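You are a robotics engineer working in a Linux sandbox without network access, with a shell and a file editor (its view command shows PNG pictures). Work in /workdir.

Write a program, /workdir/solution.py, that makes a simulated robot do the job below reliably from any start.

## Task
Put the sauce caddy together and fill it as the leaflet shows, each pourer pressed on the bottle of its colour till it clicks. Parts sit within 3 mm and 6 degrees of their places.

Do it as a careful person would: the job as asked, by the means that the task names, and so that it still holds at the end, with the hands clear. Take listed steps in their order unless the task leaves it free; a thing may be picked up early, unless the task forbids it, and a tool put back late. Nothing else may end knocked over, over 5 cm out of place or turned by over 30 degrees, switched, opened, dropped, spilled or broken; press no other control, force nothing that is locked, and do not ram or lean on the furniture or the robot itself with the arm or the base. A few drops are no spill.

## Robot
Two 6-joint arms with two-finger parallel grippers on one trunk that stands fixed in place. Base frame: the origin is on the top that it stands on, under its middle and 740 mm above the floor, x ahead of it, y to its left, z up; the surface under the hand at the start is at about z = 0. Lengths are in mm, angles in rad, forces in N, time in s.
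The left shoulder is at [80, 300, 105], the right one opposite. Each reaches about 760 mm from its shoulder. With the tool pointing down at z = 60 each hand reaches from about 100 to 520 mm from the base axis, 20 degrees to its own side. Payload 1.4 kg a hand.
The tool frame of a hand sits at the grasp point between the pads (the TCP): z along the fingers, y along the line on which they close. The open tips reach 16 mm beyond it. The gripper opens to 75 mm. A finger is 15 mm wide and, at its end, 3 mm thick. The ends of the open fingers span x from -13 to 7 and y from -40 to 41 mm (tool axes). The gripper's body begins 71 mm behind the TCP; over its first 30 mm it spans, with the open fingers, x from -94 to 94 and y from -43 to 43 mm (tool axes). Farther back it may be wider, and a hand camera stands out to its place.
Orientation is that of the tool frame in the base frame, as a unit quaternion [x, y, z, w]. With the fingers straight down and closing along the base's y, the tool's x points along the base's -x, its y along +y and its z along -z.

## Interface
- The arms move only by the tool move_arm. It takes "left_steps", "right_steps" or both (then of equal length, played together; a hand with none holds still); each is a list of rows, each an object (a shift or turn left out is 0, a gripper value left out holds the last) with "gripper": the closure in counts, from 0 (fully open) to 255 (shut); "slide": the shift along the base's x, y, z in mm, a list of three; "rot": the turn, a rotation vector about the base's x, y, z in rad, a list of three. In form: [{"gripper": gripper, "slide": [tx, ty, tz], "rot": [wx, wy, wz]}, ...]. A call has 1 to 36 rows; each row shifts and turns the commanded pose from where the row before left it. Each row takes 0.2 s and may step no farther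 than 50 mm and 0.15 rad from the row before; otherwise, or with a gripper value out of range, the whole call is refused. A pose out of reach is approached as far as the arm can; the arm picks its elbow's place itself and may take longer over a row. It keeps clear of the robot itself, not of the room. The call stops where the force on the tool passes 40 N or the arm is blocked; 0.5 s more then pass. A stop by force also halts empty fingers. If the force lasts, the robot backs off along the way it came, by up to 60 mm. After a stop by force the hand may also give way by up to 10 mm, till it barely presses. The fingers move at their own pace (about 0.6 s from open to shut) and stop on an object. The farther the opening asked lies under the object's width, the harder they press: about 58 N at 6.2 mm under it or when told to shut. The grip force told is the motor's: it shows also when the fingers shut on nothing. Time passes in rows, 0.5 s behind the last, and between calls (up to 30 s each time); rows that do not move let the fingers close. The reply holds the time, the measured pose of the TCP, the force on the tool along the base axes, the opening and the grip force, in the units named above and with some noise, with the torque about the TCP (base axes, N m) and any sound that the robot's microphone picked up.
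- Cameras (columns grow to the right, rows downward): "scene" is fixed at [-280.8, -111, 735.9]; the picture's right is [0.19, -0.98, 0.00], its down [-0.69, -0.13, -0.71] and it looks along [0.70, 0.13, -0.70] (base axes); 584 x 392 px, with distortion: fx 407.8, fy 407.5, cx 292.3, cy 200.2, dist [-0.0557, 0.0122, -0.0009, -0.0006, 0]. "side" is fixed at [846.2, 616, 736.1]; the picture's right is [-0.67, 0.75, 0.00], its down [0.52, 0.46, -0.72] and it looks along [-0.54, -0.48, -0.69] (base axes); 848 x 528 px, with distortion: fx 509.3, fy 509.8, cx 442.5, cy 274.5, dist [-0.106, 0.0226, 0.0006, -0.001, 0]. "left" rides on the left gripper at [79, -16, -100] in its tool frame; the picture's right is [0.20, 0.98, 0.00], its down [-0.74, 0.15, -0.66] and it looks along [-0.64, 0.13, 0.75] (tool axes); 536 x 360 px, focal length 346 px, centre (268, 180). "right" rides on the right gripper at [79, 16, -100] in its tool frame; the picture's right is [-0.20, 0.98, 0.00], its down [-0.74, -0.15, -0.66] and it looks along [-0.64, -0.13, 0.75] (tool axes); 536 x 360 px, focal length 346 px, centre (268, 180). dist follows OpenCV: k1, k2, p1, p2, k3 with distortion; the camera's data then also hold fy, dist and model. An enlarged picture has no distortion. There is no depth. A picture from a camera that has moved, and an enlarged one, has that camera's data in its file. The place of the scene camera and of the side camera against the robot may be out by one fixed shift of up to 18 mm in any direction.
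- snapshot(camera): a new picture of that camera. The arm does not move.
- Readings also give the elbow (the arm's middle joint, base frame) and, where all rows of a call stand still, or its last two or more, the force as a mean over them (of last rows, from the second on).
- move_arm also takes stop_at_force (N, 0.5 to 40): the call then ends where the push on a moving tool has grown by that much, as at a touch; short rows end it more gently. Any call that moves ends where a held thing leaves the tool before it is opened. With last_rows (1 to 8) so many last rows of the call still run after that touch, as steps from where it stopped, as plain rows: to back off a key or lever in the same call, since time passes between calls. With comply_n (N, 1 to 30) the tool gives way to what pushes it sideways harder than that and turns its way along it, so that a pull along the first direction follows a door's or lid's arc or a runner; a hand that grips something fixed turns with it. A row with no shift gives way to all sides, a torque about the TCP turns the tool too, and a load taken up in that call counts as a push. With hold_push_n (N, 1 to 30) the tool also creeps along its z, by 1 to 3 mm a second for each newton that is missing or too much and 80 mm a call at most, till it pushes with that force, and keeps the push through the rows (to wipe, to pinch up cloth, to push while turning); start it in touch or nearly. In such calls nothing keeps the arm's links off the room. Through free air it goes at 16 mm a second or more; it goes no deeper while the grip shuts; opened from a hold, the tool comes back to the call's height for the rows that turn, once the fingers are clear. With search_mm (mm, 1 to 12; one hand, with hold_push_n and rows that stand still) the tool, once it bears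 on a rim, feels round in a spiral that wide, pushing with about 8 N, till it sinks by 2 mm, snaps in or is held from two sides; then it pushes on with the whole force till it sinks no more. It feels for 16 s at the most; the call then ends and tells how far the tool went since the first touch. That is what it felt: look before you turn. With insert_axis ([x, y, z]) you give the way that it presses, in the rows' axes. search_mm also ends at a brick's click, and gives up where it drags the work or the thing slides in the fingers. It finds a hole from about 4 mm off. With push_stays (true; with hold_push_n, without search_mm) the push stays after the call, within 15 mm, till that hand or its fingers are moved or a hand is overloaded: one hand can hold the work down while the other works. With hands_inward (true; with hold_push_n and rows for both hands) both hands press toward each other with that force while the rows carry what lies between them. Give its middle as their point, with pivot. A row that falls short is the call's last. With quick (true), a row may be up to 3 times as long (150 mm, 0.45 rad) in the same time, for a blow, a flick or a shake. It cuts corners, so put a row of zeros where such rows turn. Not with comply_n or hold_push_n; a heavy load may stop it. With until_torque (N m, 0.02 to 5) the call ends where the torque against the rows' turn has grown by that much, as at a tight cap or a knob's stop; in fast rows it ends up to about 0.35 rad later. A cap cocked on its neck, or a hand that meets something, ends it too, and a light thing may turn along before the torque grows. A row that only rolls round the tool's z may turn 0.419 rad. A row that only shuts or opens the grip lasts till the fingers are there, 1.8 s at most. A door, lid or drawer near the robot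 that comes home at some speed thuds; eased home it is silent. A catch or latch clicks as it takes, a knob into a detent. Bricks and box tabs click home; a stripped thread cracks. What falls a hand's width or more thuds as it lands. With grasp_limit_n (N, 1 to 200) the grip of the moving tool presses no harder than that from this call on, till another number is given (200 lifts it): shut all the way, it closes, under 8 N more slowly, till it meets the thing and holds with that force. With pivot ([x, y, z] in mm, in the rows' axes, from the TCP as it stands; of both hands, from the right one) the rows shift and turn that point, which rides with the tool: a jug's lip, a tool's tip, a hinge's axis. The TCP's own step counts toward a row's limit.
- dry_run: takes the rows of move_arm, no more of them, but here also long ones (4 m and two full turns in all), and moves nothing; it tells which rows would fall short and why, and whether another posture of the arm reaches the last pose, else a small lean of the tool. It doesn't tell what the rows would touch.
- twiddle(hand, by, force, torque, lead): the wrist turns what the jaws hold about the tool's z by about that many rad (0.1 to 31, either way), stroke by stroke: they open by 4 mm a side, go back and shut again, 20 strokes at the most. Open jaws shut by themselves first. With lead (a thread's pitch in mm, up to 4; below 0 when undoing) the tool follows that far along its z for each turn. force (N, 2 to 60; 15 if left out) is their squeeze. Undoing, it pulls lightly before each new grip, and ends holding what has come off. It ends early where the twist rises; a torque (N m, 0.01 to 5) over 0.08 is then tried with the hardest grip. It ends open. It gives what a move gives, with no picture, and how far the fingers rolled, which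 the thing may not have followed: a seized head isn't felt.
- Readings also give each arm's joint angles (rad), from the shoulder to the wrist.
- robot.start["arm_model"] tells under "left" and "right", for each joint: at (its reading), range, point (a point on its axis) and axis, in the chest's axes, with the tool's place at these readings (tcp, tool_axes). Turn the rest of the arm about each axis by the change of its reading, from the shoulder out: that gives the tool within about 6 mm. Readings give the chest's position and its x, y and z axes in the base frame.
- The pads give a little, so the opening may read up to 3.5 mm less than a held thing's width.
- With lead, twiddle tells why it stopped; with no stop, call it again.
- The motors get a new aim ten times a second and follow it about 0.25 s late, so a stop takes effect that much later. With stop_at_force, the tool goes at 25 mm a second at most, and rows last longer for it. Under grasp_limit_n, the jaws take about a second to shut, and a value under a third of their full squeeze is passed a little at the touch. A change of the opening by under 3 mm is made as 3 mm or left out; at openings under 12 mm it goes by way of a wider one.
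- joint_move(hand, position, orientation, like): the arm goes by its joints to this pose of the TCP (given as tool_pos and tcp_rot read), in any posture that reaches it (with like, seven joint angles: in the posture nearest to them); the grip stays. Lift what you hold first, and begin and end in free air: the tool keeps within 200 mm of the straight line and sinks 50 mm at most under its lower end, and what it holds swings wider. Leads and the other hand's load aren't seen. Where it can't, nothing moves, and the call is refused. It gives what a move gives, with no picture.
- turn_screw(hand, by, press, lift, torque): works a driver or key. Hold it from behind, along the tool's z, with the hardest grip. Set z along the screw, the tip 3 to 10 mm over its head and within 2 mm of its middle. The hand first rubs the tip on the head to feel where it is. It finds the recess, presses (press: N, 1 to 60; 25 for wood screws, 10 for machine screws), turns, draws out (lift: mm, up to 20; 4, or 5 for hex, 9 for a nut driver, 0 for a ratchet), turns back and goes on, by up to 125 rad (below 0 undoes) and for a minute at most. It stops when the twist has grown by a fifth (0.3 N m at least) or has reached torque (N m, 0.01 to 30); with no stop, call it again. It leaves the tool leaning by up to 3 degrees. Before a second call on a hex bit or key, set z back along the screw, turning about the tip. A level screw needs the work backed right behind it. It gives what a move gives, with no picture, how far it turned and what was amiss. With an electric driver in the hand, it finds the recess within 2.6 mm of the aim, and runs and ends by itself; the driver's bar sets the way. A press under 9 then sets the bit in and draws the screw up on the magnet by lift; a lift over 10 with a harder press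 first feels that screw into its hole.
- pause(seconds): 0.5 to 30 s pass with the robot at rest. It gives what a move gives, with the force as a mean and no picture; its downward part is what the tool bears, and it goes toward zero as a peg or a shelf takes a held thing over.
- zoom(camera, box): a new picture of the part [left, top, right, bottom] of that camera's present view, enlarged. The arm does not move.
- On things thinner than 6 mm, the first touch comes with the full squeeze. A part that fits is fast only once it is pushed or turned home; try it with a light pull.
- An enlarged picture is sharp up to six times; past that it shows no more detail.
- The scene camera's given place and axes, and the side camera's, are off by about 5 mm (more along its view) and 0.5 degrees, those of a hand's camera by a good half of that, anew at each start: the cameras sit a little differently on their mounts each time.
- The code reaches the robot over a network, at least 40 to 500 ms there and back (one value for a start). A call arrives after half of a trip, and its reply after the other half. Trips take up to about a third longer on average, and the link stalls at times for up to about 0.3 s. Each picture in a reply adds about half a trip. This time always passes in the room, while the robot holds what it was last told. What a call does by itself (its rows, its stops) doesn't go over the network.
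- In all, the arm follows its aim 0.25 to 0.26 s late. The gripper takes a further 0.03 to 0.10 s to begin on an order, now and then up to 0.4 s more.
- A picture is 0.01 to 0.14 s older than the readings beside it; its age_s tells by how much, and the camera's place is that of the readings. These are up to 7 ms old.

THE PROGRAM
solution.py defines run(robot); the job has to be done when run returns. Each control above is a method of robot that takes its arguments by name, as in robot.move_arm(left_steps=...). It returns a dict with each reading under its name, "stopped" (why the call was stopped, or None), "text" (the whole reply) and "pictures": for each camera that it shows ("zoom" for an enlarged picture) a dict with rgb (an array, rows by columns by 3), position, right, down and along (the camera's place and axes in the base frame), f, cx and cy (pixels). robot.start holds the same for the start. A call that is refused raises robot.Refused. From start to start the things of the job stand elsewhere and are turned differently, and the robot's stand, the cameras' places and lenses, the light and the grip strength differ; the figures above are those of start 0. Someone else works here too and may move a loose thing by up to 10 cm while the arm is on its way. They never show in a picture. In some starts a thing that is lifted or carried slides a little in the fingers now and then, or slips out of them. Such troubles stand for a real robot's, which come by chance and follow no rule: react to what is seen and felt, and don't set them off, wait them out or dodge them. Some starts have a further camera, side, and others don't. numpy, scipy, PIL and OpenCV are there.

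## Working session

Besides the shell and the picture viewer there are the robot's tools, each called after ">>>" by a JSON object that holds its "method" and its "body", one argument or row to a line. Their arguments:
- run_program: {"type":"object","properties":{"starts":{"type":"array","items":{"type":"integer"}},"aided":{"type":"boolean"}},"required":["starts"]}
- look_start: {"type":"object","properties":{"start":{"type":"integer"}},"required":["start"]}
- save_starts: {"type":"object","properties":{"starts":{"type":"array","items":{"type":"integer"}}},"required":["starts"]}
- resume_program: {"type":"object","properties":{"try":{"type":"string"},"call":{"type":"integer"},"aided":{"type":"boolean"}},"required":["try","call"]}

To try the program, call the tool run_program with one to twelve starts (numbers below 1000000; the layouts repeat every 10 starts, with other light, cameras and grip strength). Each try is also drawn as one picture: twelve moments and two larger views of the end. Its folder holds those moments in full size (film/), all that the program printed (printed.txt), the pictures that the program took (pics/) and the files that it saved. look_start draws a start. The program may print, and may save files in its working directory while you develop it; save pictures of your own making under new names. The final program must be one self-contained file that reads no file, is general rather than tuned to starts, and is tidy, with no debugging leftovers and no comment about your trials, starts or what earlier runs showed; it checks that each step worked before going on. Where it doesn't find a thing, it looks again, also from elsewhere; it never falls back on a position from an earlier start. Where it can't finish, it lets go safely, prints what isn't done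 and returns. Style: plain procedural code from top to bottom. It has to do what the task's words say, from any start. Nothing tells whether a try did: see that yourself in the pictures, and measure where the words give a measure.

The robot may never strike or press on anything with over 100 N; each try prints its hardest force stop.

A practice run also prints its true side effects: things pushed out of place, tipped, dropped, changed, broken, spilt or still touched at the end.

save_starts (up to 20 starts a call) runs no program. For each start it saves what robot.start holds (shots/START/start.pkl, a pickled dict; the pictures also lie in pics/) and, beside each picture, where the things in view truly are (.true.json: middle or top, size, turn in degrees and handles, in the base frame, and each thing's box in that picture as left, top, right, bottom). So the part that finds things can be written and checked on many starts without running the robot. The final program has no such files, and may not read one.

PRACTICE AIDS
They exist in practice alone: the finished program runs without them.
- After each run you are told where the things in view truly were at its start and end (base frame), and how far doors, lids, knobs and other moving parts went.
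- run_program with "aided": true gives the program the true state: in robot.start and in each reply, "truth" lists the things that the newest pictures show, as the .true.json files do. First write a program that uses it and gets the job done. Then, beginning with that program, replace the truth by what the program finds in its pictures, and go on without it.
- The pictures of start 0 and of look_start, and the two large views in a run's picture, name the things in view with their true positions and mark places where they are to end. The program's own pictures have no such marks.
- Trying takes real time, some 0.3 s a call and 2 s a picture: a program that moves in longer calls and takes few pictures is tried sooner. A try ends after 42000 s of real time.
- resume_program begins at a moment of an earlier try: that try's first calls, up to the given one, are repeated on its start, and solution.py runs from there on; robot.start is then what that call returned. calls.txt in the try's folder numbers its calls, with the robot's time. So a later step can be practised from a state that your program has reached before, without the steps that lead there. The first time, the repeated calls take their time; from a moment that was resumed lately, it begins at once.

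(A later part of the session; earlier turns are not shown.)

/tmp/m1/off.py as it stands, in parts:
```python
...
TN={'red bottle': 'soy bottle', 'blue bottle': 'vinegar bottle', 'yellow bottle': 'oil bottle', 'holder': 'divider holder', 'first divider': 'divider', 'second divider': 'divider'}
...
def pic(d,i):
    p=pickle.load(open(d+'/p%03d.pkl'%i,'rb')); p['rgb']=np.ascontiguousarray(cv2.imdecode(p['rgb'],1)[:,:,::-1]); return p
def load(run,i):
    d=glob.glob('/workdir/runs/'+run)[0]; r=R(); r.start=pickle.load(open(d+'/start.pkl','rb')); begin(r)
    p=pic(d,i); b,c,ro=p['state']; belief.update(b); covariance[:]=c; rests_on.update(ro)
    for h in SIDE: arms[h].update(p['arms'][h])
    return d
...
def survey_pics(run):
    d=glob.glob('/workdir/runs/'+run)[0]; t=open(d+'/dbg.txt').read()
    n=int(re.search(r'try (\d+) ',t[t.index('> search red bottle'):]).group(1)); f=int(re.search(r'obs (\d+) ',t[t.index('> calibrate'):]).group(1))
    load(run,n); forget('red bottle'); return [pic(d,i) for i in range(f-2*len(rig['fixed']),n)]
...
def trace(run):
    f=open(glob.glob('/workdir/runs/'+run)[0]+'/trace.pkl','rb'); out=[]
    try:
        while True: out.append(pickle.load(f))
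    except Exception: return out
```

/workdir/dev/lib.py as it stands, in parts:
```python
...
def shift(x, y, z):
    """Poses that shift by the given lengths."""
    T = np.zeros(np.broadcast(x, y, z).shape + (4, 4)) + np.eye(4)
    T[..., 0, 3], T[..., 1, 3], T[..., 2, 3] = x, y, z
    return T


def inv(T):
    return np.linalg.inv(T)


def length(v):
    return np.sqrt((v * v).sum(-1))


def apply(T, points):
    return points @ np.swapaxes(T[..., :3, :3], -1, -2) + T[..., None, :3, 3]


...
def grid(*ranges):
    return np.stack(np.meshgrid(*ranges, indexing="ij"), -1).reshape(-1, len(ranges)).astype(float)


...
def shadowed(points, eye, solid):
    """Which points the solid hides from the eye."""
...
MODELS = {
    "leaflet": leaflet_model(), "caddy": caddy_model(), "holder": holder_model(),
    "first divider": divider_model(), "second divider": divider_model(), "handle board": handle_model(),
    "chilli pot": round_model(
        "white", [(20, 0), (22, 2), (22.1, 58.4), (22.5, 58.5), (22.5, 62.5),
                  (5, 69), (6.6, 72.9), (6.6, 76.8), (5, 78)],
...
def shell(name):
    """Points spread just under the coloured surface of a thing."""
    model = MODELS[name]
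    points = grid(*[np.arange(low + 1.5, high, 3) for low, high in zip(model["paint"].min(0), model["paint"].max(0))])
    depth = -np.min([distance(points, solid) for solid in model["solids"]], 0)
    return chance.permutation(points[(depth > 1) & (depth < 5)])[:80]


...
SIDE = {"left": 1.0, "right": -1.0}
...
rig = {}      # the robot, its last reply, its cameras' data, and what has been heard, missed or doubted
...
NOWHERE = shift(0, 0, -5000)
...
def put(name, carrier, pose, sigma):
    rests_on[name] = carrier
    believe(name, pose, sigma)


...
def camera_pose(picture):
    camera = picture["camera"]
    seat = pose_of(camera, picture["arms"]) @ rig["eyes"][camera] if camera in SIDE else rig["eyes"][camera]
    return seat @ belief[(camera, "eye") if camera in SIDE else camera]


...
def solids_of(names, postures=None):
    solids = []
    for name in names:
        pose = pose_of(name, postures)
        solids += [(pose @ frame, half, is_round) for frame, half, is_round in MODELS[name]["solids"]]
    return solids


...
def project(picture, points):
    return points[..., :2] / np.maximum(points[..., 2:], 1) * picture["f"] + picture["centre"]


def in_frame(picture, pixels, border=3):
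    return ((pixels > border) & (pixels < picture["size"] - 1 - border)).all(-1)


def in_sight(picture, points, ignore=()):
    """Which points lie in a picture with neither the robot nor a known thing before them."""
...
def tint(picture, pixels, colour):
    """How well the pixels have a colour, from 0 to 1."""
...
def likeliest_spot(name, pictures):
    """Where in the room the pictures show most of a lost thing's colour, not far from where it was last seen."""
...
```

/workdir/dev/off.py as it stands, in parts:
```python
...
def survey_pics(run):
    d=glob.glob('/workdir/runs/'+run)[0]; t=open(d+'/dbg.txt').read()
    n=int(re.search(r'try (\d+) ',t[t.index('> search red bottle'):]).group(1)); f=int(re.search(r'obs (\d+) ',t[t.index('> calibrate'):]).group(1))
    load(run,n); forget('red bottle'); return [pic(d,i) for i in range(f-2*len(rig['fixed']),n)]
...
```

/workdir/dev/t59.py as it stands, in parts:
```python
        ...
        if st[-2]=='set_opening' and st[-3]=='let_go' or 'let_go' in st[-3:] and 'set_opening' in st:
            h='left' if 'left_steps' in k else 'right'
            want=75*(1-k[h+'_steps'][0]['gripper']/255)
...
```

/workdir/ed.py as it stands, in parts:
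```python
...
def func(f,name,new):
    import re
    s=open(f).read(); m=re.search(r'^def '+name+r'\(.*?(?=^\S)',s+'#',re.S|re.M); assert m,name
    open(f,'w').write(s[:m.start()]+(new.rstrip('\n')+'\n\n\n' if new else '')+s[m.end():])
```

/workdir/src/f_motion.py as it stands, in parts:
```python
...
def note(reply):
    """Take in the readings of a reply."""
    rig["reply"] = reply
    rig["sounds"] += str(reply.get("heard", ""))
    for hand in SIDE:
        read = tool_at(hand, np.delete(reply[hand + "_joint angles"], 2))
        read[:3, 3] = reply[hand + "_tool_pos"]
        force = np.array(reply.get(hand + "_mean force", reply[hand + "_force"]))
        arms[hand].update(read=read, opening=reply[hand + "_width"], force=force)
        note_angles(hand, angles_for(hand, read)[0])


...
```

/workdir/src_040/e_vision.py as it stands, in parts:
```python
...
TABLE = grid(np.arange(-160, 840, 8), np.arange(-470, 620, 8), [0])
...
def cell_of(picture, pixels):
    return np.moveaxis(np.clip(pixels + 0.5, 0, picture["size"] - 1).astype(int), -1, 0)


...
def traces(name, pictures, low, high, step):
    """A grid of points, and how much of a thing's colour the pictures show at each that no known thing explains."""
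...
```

```bash
cd /workdir; sed -n 355,475p src/e_vision.py; sed -n 526,566p src/e_vision.py; cd dev; python3 show.py 040_start250 w400 bare 222 228 233 236 237 238 >/dev/null
```

```text
def candidates(name, pictures):
    """The upright poses, on the table or the caddy's floor, at which the pictures best show a thing."""
    model, parts = MODELS[name], {part: inv(pose_of(name)) @ pose_of(part) for part in [name] + carried_by(name)}
    small, size = "profile" in model, length(model["skin"][:, :2]).max()
    turns = np.arange(1 if small else 8) * np.pi / 4
    in_caddy = small & (abs(apply(inv(pose_of("caddy")), TABLE)) < (93, 64, 50)).all(1)
    floors = TABLE + np.outer(in_caddy, (0, 0, 6))
    spots = floors + model["paint"].mean(0) * (0, 0, 1)
    cameras, hits = [inv(camera_pose(picture)) for picture in pictures], 0
    for picture, camera in zip(pictures, cameras):
        pixels = project(picture, apply(camera, spots))
        hits = hits + tint(picture, pixels, model["colour"]) * in_frame(picture, pixels)
    solids = STAND + solids_of([other for other in rests_on if other not in parts])
    free = np.min([distance(spots, solid) for solid in solids], 0) > 13
    chosen = chance.permutation(np.flatnonzero(free & ((hits > 0.3) | (model["colour"] == "white"))))
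    if name in rig["last seen"]:
        chosen = chosen[np.argsort(length(spots[chosen] - rig["last seen"][name][:3, 3]))]
    chosen = chosen[:16000 // len(turns) // len(parts)]
    if not len(chosen):
        return []
    floors, spots, sights = floors[chosen], spots[chosen], []
    for picture, camera in zip(pictures, cameras):
        eye = inv(camera)[:3, 3]
        behind = eye + (spots - eye) * (eye[2] - floors[:, 2:] - 2) / (eye[2] - spots[:, 2:])
        sights.append(in_sight(picture, behind if small and name not in rig["last seen"] else spots, parts))
    sights = np.array(sights)

    def score(places, index):
        total, poses = np.zeros(len(places)), shift(*places[:, :3].T) @ rot(Z, places[:, 3])
        for picture, camera, shown in zip(pictures, cameras, sights[:, index]):
            if shown.any():
                for part, pose in parts.items():
                    total[shown] += likeness(part, picture, camera @ poses[shown] @ pose)
        return total / len(parts) - 0.08 * sights[:, index].sum(0)

    index = np.repeat(np.arange(len(spots)), len(turns))
    places = np.c_[floors[index], np.tile(turns, len(spots))]
    scores, found = score(places, index), []
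    while len(found) < 8 and scores.max() > 0.03:
        k = scores.argmax()
        best = places[k]
        for scale in (0.1,) if small else (0.3, 0.12, 0.05):
            tries = best + scale * chance.normal(size=(100, 4)) * (size, size, 0, 0 if small else 1.2)
            marks = score(tries, np.full(len(tries), index[k]))
            best = tries[marks.argmax()]
        found.append((marks.max(), shift(*best[:3]) @ rot(Z, best[3])))
        scores[(length(places[:, :2] - places[k, :2]) < max(size, 35)) & (places[:, 3] == places[k, 3])] = 0
    return [pose for _, pose in sorted(found, key=lambda entry: -entry[0])]


def traces(name, pictures, low, high, step):
    """A grid of points, and how much of a thing's colour the pictures show at each that no known thing explains."""
    colour, axes = MODELS[name]["colour"], [np.arange(a, b, step) for a, b in zip(low, high)]
    points, tints = grid(*axes), []
    for picture in pictures:
        pixels = project(picture, apply(inv(camera_pose(picture)), points))
        shown, values = in_frame(picture, pixels), np.zeros(len(points), "f4")
        values[shown] = tint(picture, pixels[shown], colour)
        tints.append(1.25 * values / (values + 0.25) - 0.4)
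    hits = np.argsort(-sum(tints))[:15000]
    total, count, alike = 0, 1.5, solids_of([other for other in rests_on if MODELS[other]["colour"] == colour])
    for picture, values in zip(pictures, tints):
        eye = camera_pose(picture)[:3, 3]
        weights = in_sight(picture, points[hits]) * (1.0 if picture["camera"] in SIDE else 0.6)
        explained = np.any([shadowed(2 * points[hits] - eye, eye, solid) for solid in alike], 0)
        total, count = total + weights * np.minimum(values[hits], ~explained), count + weights
    field = np.full(len(points), -0.2)
    field[hits] = total / count
    return points, field.reshape([len(axis) for axis in axes])


def likeliest_spot(name, pictures):
    """Where in the room the pictures show most of a lost thing's colour, not far from where it was last seen."""
    size = length(np.ptp(shell(name), axis=0))
    step = 7 if size < 60 else 9
    points, field = traces(name, pictures, TABLE.min(0) + 5, TABLE.max(0) + (0, 0, 130), step)
    amounts = uniform_filter(np.maximum(field, 0) ** 2, int(size / step / 2) + 1, mode="constant").ravel()
    return points[(amounts / (1 + (length(points[:, :2] - rig["last seen"][name][:2, 3]) / 200) ** 2)).argmax()]


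def tumbled(name, pictures):
    """The poses in which a thing that may have fallen best matches the colours and edges of the pictures."""
    spot, centring = likeliest_spot(name, pictures), shift(*-shell(name).mean(0))
    size = length(apply(centring, shell(name))).max()
    low, step = np.maximum(spot - 1.5 * size - 10, (-np.inf, -np.inf, 0)), max(2.5, size / 16)
    points, field = traces(name, pictures, low, spot + 1.5 * size + 10, step)
    near = points[length(points - spot) < size][::20]
    details = [in_sight(picture, near).mean() * min(2, picture["f"] / length(camera_pose(picture)[:3, 3] - spot))
               for picture in pictures]
    views = [pictures[k] for k in np.argsort(details)[-5:]]

    def score(poses, by_edges):
        cells = (apply(poses @ centring, shell(name)) - low) / step
        marks = map_coordinates(field, cells.reshape(-1, 3).T, order=1, cval=-0.3).reshape(len(poses), -1).mean(1)
        for view in views if by_edges else []:
            marks += contour_likeness(name, view, inv(camera_pose(view)) @ poses @ centring) / len(views)
        return marks

    weights = np.maximum(field.ravel(), 0) ** 2 + 1e-9
    poses = shift(*chance.choice(points, 3000, p=weights / weights.sum()).T)
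    poses[:, :3, :3] = Rotation.from_quat(chance.normal(size=(len(poses), 4))).as_matrix()
    scores = score(poses, False)
    for kept, count, scale in ((300, 10, 0.25), (150, 20, 0.15), (50, 40, 0.1), (25, 40, 0.05), (25, 30, 0.03)):
        poses = poses[np.argsort(-scores)[:kept]]
        if kept == 50:
            poses = np.concatenate([poses, poses @ rot(X, np.pi)])
        steps = scale * chance.normal(size=(len(poses), count, 6)) * np.repeat((size / 2, 1), 3)
        steps[:, 0] = 0
        tries = poses[:, None] @ from_step(steps.reshape(-1, 6)).reshape(-1, count, 4, 4)
        marks = score(tries.reshape(-1, 4, 4), scale < 0.2).reshape(-1, count)
        poses, scores = tries[np.arange(len(tries)), marks.argmax(1)], marks.max(1)
    found = []
    for pose in poses[np.argsort(-scores)]:
        if all(lean(inv(other) @ pose) > 0.3 or length((other - pose)[:3, 3]) > size / 4 for other in found):
            found.append(pose)
    return np.array(found[:5]) @ centring


def on_table(mm, degrees=0.0, pose=np.eye(4)):


def guesses(name, pictures):
    """Where a lost thing may be, the likeliest first: what it rests on, its pose, and the sigmas."""
    last = rig["last seen"].get(name)
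    if name in PLACES and last is not None:
        seats = [PLACES[name]] + ([("holder", IN_HOLDER[name])] if name in BOARDS else [])
        for carrier, place in seats:
            if length((pose_of(carrier) @ place - last)[:2, 3]) < 80:
                yield carrier, pose_of(carrier) @ place, sigmas((1.5, 1.5 if name in SMALL else 0.7, 0.3), 0.3)
        for pose in tumbled(name, pictures):
            for way_up in [pose, pose @ turned_over(name)] if name in BODY_HEIGHTS else [pose]:
                yield what_is_under(name, pose), way_up, sigmas(3, 6)
    for pose in [] if name in BOARDS else candidates(name, pictures)[:8 if last is None else 4]:
        if name == "caddy" and last is not None and np.cos(heading(pose) - heading(last)) < 0:
            pose = pose @ rot(Z, np.pi)
        yield "caddy" if pose[2, 3] > 3 else None, pose, on_table(6, 0 if name in SMALL else 6)


def search(name, pictures, least):
    """Find a lost thing: the guess is kept whose outline fits best, if more than the least share of it does."""
    before = remember()
    best = (least, before)
    for carrier, pose, sigma in guesses(name, pictures):
        put(name, carrier, inv(pose_of(carrier)) @ pose, sigma)
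        parts = [name] + carried_by(name)
        views = [picture for picture in pictures if visible_outline(name, picture)]
        views += close_ups(parts) if len(views) < 5 else []
        share = confirm(name, views)
        if share and not upside_down(name, views):
            shares = [share] + [confirm(part, views) for part in parts[1:]]
            share = np.mean([share for share in shares if share is not None])
            best = (share + 0.02, remember()) if share > best[0] else best
        say('guess', name, carrier, 'lean %.0f' % np.degrees(lean(pose_of(name))), pose_of(name)[:3, 3], share)
        recall(before)
        if best[0] > FITS_WELL - 0.03:
            break
    recall(best[1])
    return not is_lost(name)
```

View /workdir/m.png

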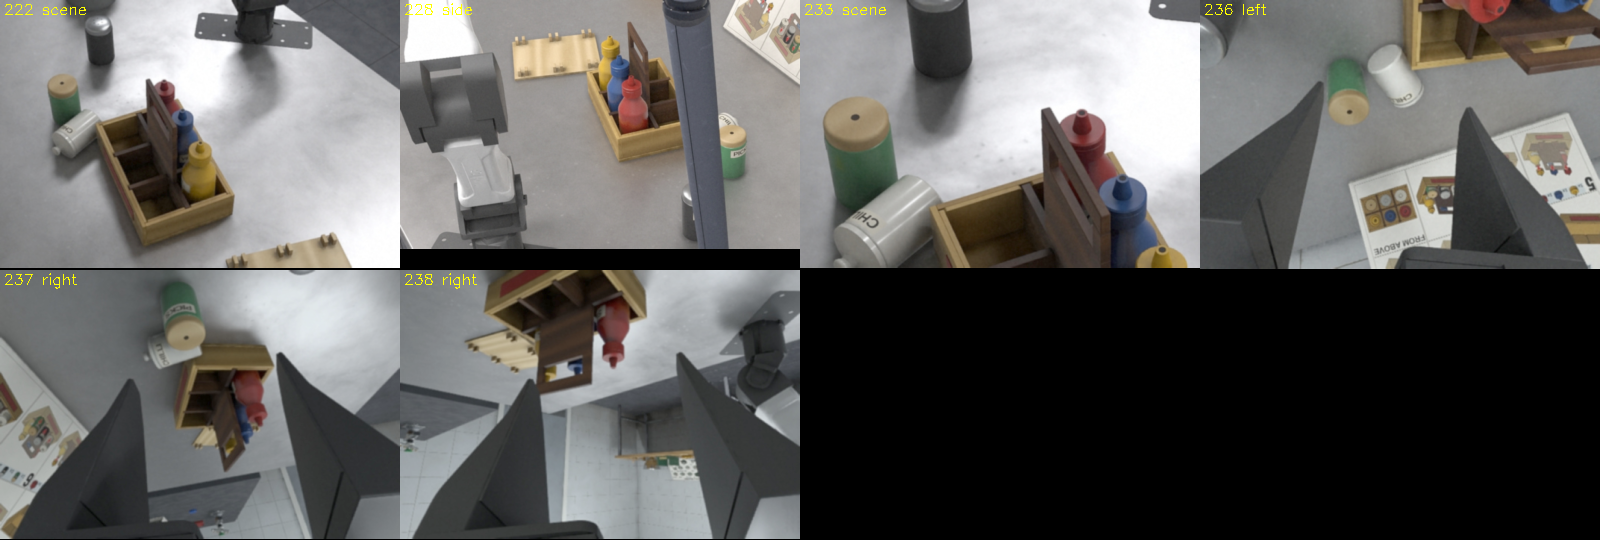

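```bash
cd /workdir; sed -n 108,124p src/e_vision.py; grep -n -A8 "^def lose" src/*.py | cut -d- -f3-; cd dev; cat > t83.py <<'E'
# cache first fields of every loss for likeliest_spot tuning
import sys
from off import *
import os
half=int(sys.argv[1]); out=[]
runs=[d for d in sorted(glob.glob('/workdir/runs/0*_start*')) if os.path.basename(d)[:3] in ('027','028','029','030','034','036','040')]
for d in runs[half::2]:
    run=os.path.basename(d); L=open(d+'/dbg.txt').read().splitlines(); tr=None
    for i,l in enumerate(L):
        m=re.match(r' *(\d+) SETBACK the (.*) slipped out',l)
        if not m: continue
        t,name=int(m[1]),m[2]; tr=tr or trace(run)
        c,st,k,r=min(tr,key=lambda e:abs(e[3]['time']-t)); h='left' if 'left_steps' in k else 'right'; last=np.array(r[h+'_tool_pos'])
        ids=[]
        for f in sorted(glob.glob(d+'/p*.pkl'),key=lambda f:int(re.findall(r'p(\d+)\.pkl',f)[0])):
            j=int(re.findall(r'p(\d+)\.pkl',f)[0])
            if ids and len(ids)>=14: break
            lo=[int(x) for x in re.findall(r'obs (\d+) ','\n'.join(L[:i]))]
            if j<=max(lo): continue
            p=pickle.load(open(f,'rb'))
            if p['call']>c: ids.append(j)
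        if not ids: continue
        load(run,ids[-1]); rig['unknown']=[]; P=[pic(d,j) for j in ids]
        n=next((q for q,p in enumerate(P) if p['camera'] in SIDE),len(P)); P=P[:n+2]
        tt=[x for p in P for x in p['truth'] if x['name']==TN.get(name,name)]
        if not tt: print(run,name,'no truth'); continue
        C=np.unique(np.array([x['centre'] for x in tt],float),axis=0)
        put(name,None,NOWHERE,np.zeros(6))
        size=length(np.ptp(shell(name),axis=0)); step=7 if size<60 else 9
        points,field=traces(name,P,TABLE.min(0)+5,TABLE.max(0)+(0,0,130),step)
        out.append(dict(run=run,name=name,last=last,C=C,size=size,step=step,field=field.astype('f2'),low=points[0]))
pickle.dump(out,open(f'/tmp/fields{half}.pkl','wb')); print(len(out))
E
cat ../two.sh; cd ..; time ./two.sh t83.py
```

```text
def cell_of(picture, pixels):
    return np.moveaxis(np.clip(pixels + 0.5, 0, picture["size"] - 1).astype(int), -1, 0)


def tint(picture, pixels, colour):
    """How well the pixels have a colour, from 0 to 1."""
    column, row = cell_of(picture, pixels)
    tone = tones(picture["rgb"][row, column]) - picture["grey"]
    if colour in HUES:
        hue = np.array(HUES[colour])
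        strength = tone[..., :2] @ hue / (hue @ hue)
        stray = length(tone[..., :2] - strength[..., None] * hue) / (0.05 + 0.09 * length(hue))
        return np.exp(-0.5 * (stray ** 2 + (np.log(np.maximum(strength, 0.01)) / 0.3) ** 2))
    level = (tone[..., 2] - 0.1) / 0.35 if colour == "white" else (-tone[..., 2] - 0.25) / 0.45
    return np.clip(level, 0, 1) * np.exp(-0.5 * (length(tone[..., :2]) / 0.15) ** 2)


src/d_belief.py:61:def lose(name):
    """A thing that is not found counts as far below the table, out of everything's way."""
    rig["last seen"][name] = pose_of(name)
    put(name, None, NOWHERE, np.zeros(6))


def is_lost(name):
    return pose_of(name)[2, 3] < NOWHERE[2, 3] / 2

#!/bin/bash
# two.sh script [args]: run halves 0 and 1 in parallel
cd /workdir/dev; s=$1; shift
OMP_NUM_THREADS=1 python3 $s 0 "$@" > /tmp/a.txt 2>&1 & OMP_NUM_THREADS=1 python3 $s 1 "$@" > /tmp/b.txt 2>&1; wait; cat /tmp/a.txt /tmp/b.txt
30
22
real	0m32.829s
user	1m1.846s
sys	0m1.558s
```

```bash
cd /workdir/dev; cat > t84.py <<'E'
from off import *
D=sum([pickle.load(open(f'/tmp/fields{h}.pkl','rb')) for h in (0,1)],[])
def spot(d,rad,sur,mult):
    f=np.maximum(d['field'].astype('f4'),0)**2; n=int(d['size']/d['step']/2)+1
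    a=uniform_filter(f,n,mode='constant')
    if sur: a=a-sur*uniform_filter(f,(mult*n,mult*n,n),mode='constant')
    ax=[d['low'][i]+d['step']*np.arange(s) for i,s in enumerate(f.shape)]
    r=np.hypot(ax[0][:,None]-d['last'][0],ax[1][None]-d['last'][1])
    k=np.unravel_index((a/(1+(r[...,None]/rad)**2)).argmax(),f.shape); return np.array([ax[i][k[i]] for i in range(3)])
V=[(200,0,0),(100,0,0),(60,0,0),(200,2,4),(100,2,4),(100,3,4),(100,2,3)]
R=[]
for d in D:
    e=[length(d['C'][:,:2]-spot(d,*v)[:2]).min() for v in V]; R.append(e)
    if max(e)>d['size']*.6: print(d['run'][-7:],d['name'][:8],'fell %.0f'%length(d['C'][:,:2]-d['last'][:2]).min(),d['C'][-1],np.round(e))
R=np.array(R); S=np.array([d['size'] for d in D]); print(len(R),(R>S[:,None]*.6).sum(0))
E
python3 t84.py | sed 's/  */ /g'
```

```text
start26 pepper s fell 13901 [ 10673. 9498. -60772.] [14290. 14290. 13856. 14290. 14290. 14290. 14290.]
tart221 red bott fell 83 [160. -40. 22.] [27. 54. 72. 27. 54. 54. 54.]
tart225 red pour fell 143 [168. 102. 12.] [251. 251. 251. 260. 251. 13. 260.]
tart222 chilli p fell 138 [236. 14. 22.] [ 8. 114. 114. 8. 102. 102. 102.]
tart250 first di fell 34 [537. 388. 25.] [195. 28. 21. 195. 28. 28. 28.]
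tart250 chilli p fell 54 [355. 60. 22.] [82. 82. 71. 82. 71. 71. 82.]
52 [4 4 5 4 4 3 4]
```

```bash
cd /workdir/dev; cat > t85.py <<'E'
import sys,os
from off import *
def traces2(name, pictures, low, high, step):
    colour, axes = MODELS[name]["colour"], [np.arange(a, b, step) for a, b in zip(low, high)]
    points, tints = grid(*axes), []
    for picture in pictures:
        pixels = project(picture, apply(inv(camera_pose(picture)), points))
        shown, values = in_frame(picture, pixels), np.zeros(len(points), "f4")
        values[shown] = tint(picture, pixels[shown], colour)
        tints.append(1.25 * values / (values + 0.25) - 0.4)
    trusts = [1.0 if picture["camera"] in SIDE else W for picture in pictures]
    hits = np.argsort(-sum(t*w for t,w in zip(tints,trusts)))[:15000]
    total, count, alike = 0, C0, solids_of([other for other in rests_on if MODELS[other]["colour"] == colour])
    for picture, values, w in zip(pictures, tints, trusts):
        eye = camera_pose(picture)[:3, 3]
        weights = in_sight(picture, points[hits]) * w
        explained = np.any([shadowed(2 * points[hits] - eye, eye, solid) for solid in alike], 0)
        total, count = total + weights * np.minimum(values[hits], ~explained), count + weights
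    field = np.full(len(points), -0.2)
    field[hits] = total / count
    return points, field.reshape([len(axis) for axis in axes])
half=int(sys.argv[1]); res=[]
runs=[d for d in sorted(glob.glob('/workdir/runs/0*_start*')) if os.path.basename(d)[:3] in ('027','028','029','030','034','036','040')]
for d in runs[half::2]:
    run=os.path.basename(d); L=open(d+'/dbg.txt').read().splitlines(); tr=None
    for i,l in enumerate(L):
        m=re.match(r' *(\d+) SETBACK the (.*) slipped out',l)
        if not m: continue
        t,name=int(m[1]),m[2]; tr=tr or trace(run)
        c,st,k,r=min(tr,key=lambda e:abs(e[3]['time']-t)); h='left' if 'left_steps' in k else 'right'; last=np.array(r[h+'_tool_pos'])
        j=max(int(x) for x in re.findall(r'obs (\d+) ','\n'.join(L[:i])))+1
        ss=[q for q in range(i,len(L)) if '> search '+name in L[q]]
        if not ss: continue
        e=max([j+12]+[int(x) for x in re.findall(r'obs (\d+) ','\n'.join(L[ss[0]:ss[0]+12]))])
        P=[pic(d,q) for q in range(j,e+1)]; P=[p for p in P if p['call']>c]
        load(run,P[-1]['id']); rig['unknown']=[]
        tt=[x for p in P for x in p['truth'] if x['name']==TN.get(name,name)]
        if not tt: continue
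        C=np.unique(np.array([x['centre'] for x in tt],float),axis=0)
        if length(C[-1])>2000: continue
        put(name,None,NOWHERE,np.zeros(6)); rig['last seen'][name]=shift(*last); size=length(np.ptp(shell(name),axis=0))
        n=next((q for q,p in enumerate(P) if p['camera'] in SIDE),len(P)); es=[]
        lib.traces=traces2
        for W,C0 in ((0.6,1.5),(0.25,1.0)):
            for S in (P[:n+2],P): es.append(length(C[:,:2]-likeliest_spot(name,S)[:2]).min())
        res.append(np.array(es)>.6*size)
        if max(es)>.6*size: print(run[-7:],name[:9],len(P),np.round(es),flush=True)
print(len(res),np.sum(res,0))
E
cd ..; time ./two.sh t85.py | sed 's/  */ /g'
```

```text
tart225 red poure 21 [251. 13. 251. 13.]
29 [1 0 1 0]
tart250 first div 20 [195. 30. 195. 30.]
tart250 chilli po 20 [ 82. 203. 82. 203.]
22 [2 1 2 1]
real	2m2.572s
user	3m24.932s
sys	0m5.173s
```

```bash
cd /workdir/dev; sed -n 33,38p ../src/e_vision.py; sed -n 59,74p ../src/e_vision.py; cat > t86.py <<'E'
from off import *
d=load('040_start250',238); rig['unknown']=[]; name='chilli pot'
put(name,None,NOWHERE,np.zeros(6)); rig['last seen'][name]=shift(342,113,76)
P=[pic(d,i) for i in range(219,239)]
s=likeliest_spot(name,P); print(s)
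pts=np.array([[355,60,25.],[345,62,30],[365,58,30],s])
for p in P:
    px=project(p,apply(inv(camera_pose(p)),pts)); sh=in_sight(p,pts)
    if sh.any(): print(p['id'],p['camera'],p['grey'].round(2),np.where(sh,tint(p,px,'white'),np.nan),p['rgb'][cell_of(p,px)[1][0],cell_of(p,px)[0][0]])
E
python3 t86.py
```

```text
def tones(rgb):
    """Hue (two values) and brightness, as logarithms."""
    level = np.log(rgb.astype("f4") + 4)
    return np.stack([level[..., 0] - level[..., 1], level[..., 2] - level[..., 1], level.max(-1)], -1)


def take_picture(camera, point=None, radius=None):
    """A picture of a hand's camera, or of a fixed camera enlarged about a point."""
    if camera in SIDE:
        shot = call("snapshot", camera=camera)["pictures"][camera]
        note_angles(camera, angles_for(camera, given_pose(shot) @ inv(rig["eyes"][camera]))[0])
    else:
        frame = zoom_box(camera, point, radius)
        if frame is None:
            return None
        shot = call("zoom", camera=camera, box=frame)["pictures"]["zoom"]
    sample = tones(shot["rgb"][::6, ::6]).reshape(-1, 3) - np.r_[rig["casts"][camera], 0]
    grey = np.percentile(sample[length(sample[:, :2]) < max(0.15, length(sample[:, :2]).min() + 0.01), 2], 55)
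    return dict(planned_picture(camera, shot), rgb=cv2.GaussianBlur(shot["rgb"], (0, 0), 0.9),
                grey=np.r_[rig["casts"][camera], grey])


[232. 237.  32.]
220 scene [0.   0.01 5.04] [nan nan nan  1.] [22 32 24]
221 scene [0.   0.01 5.04] [0.49 0.68 0.43  nan] [199 198 193]
222 scene [0.   0.01 5.16] [0.   0.   0.   0.83] [150 151 146]
223 scene [0.   0.01 5.07] [0.36 0.6  0.2   nan] [196 195 190]
224 scene [0.   0.01 5.12] [0.   0.   0.   0.94] [152 151 146]
226 side [ 0.01 -0.01  4.86] [nan nan nan  0.] [125 108  88]
228 side [ 0.01 -0.01  4.93] [nan nan nan  0.] [71 64 56]
233 scene [0.   0.01 5.31] [0.   0.   0.   0.41] [151 150 145]
235 left [-0.01  0.    4.84] [0.7  0.9  0.67  nan] [174 177 170]
236 left [-0.01  0.    4.74] [0.97 0.99 0.97  nan] [203 206 199]
237 right [-0.04  0.02  4.51] [0.54  nan 0.   1.  ] [114 119 115]
238 right [-0.04  0.02  4.75] [ nan  nan  nan 0.45] [22 16  4]
```

```bash
cd /workdir/dev; cat > t86.py <<'E'
from off import *
name='chilli pot'; size=length(np.ptp(shell(name),axis=0))
t=open('/workdir/runs/040_start250/dbg.txt').read()
for end in (232,238,246,254,262):
    d=load('040_start250',end); rig['unknown']=[]; put(name,None,NOWHERE,np.zeros(6))
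    P=[pic(d,i) for i in range(219,end+1)]
    points,field=traces(name,P,TABLE.min(0)+5,TABLE.max(0)+(0,0,130),9); f=np.maximum(field,0)**2; n=int(size/18)+1
    r=length(points[:,:2]-(342,113)); out=[]
    for rad,sur in ((200,0),(100,0),(60,0),(200,2),(200,4),(100,2),(100,4)):
        a=uniform_filter(f,n,mode='constant')-sur*uniform_filter(f,(4*n,4*n,n),mode='constant')
        out.append(length(points[(a.ravel()/(1+(r/rad)**2)).argmax()][:2]-(355,60)))
    a=uniform_filter(f,n,mode='constant').ravel()
    print(end,np.round(out),'true %.3f max %.3f'%(a[length(points-(355,60,22))<15].max(),a.max()))
E
python3 t86.py
```

```text
232 [79. 79. 71. 79. 79. 79. 79.] true 0.002 max 0.040
238 [216. 203. 203. 216. 439. 216. 439.] true 0.008 max 0.084
246 [359. 355.  25. 362.   8.  16.  16.] true 0.014 max 0.148
254 [355. 355.  25. 354.   8.  25.  25.] true 0.015 max 0.189
262 [355. 226.  25. 232.   8.  25.  16.] true 0.015 max 0.202
```

```bash
cd /workdir/dev; python3 - <<'E'
s=open('t85.py').read()
a=s.index("        lib.traces=traces2"); b=s.index("        res.append")
s=s[:a]+'''        for S in (P[:n+2],P):
            step=7 if size<60 else 9; points,field=traces(name,S,TABLE.min(0)+5,TABLE.max(0)+(0,0,130),step); f=np.maximum(field,0)**2; w=int(size/step/2)+1
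            r=length(points[:,:2]-last[:2]); a=uniform_filter(f,w,mode='constant'); b=uniform_filter(f,(4*w,4*w,w),mode='constant')
            for rad,sur in ((200,0),(100,3),(140,3),(140,4),(200,4)):
                es.append(length(C[:,:2]-points[((a-sur*b).ravel()/(1+(r/rad)**2)).argmax()][:2]).min())
'''+s[b:]
open('t87.py','w').write(s)
E
cd ..; time ./two.sh t87.py | sed 's/  */ /g'
```

```text
tart221 red bottl 20 [27. 54. 56. 85. 85. 14. 21. 14. 14. 14.]
tart223 pepper sh 20 [ 19. 19. 19. 111. 111. 3. 3. 3. 3. 3.]
tart225 red poure 21 [251. 13. 13. 13. 13. 13. 13. 13. 13. 13.]
29 [1 0 0 2 2 0 0 0 0 0]
tart220 pepper sh 16 [27. 27. 27. 27. 50. 27. 27. 27. 27. 10.]
tart222 chilli po 17 [ 8. 102. 8. 8. 8. 8. 17. 8. 8. 8.]
tart226 pepper sh 20 [ 7. 7. 16. 157. 157. 13. 7. 7. 7. 7.]
tart250 first div 20 [195. 28. 28. 28. 195. 30. 30. 30. 30. 30.]
tart250 chilli po 20 [ 82. 71. 82. 82. 82. 203. 16. 430. 411. 411.]
22 [2 2 1 2 4 1 0 1 1 1]
real	1m2.436s
user	1m46.105s
sys	0m2.402s
```

```bash
cd /workdir; cat > e_tmp.py <<'E'
from ed import *
func('e_vision.py','likeliest_spot','''def likeliest_spot(name, pictures):
    """Where the pictures best show a patch of a lost thing's colour and size, not far from where it was last seen."""
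    size = length(np.ptp(shell(name), axis=0))
    step = 7 if size < 60 else 9
    points, field = traces(name, pictures, TABLE.min(0) + 5, TABLE.max(0) + (0, 0, 130), step)
    width = int(size / step / 2) + 1
    patch, around = (uniform_filter(np.maximum(field, 0) ** 2, (wide, wide, width), mode="constant").ravel()
                     for wide in (width, 4 * width))
    away = length(points[:, :2] - rig["last seen"][name][:2, 3])
    return points[((patch - 3 * around) / (1 + (away / 100) ** 2)).argmax()]
''')
E
python3 e_tmp.py; ./build.sh dbg; ./build.sh; python3 dev/lint.py; cp solution.py solution_041.py; rm -rf src_041; cp -r src src_041; cd dev; (timeout 560 python3 mock.py 0 0 10 > /tmp/a.txt 2>&1 & timeout 560 python3 mock.py 1 0 10 > /tmp/b.txt 2>&1; wait; cat /tmp/a.txt /tmp/b.txt | cut -c1-170)
```

```text
unused top {'run'}
2572 lines; long: []
0 OK cad (515,100,48) (359,177,27) hold (537,388,-157) moves 12 worst 1.3 yellow pourer cpu 35 []
2 OK cad (334,119,121) (334,119,121) hold (535,435,-153) moves 12 worst 1.3 blue bottle cpu 23 []
4 OK cad (404,-106,50) (346,-84,92) hold (633,59,176) moves 13 worst 2.9 handle board cpu 29 []
6 OK cad (455,135,41) (332,183,91) hold (525,431,-146) moves 13 worst 2.7 blue bottle cpu 34 []
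8 OK cad (293,331,-14) (293,331,-14) hold (605,399,-139) moves 12 worst 3.5 handle board cpu 19 []
1 OK cad (453,-60,30) (363,-106,25) hold (732,-108,166) moves 13 worst 2.1 first divider cpu 34 []
3 OK cad (437,26,-89) (390,-94,-140) hold (701,34,166) moves 13 worst 8.1 first divider cpu 36 []
5 OK cad (428,27,-177) (428,27,-177) hold (662,112,-158) moves 12 worst 2.8 blue pourer cpu 32 []
7 OK cad (401,-17,173) (401,-17,173) hold (717,22,173) moves 12 worst 3.0 blue bottle cpu 19 []
9 OK cad (360,129,-56) (312,87,-85) hold (564,-134,172) moves 13 worst 1.9 red bottle cpu 30 []
```

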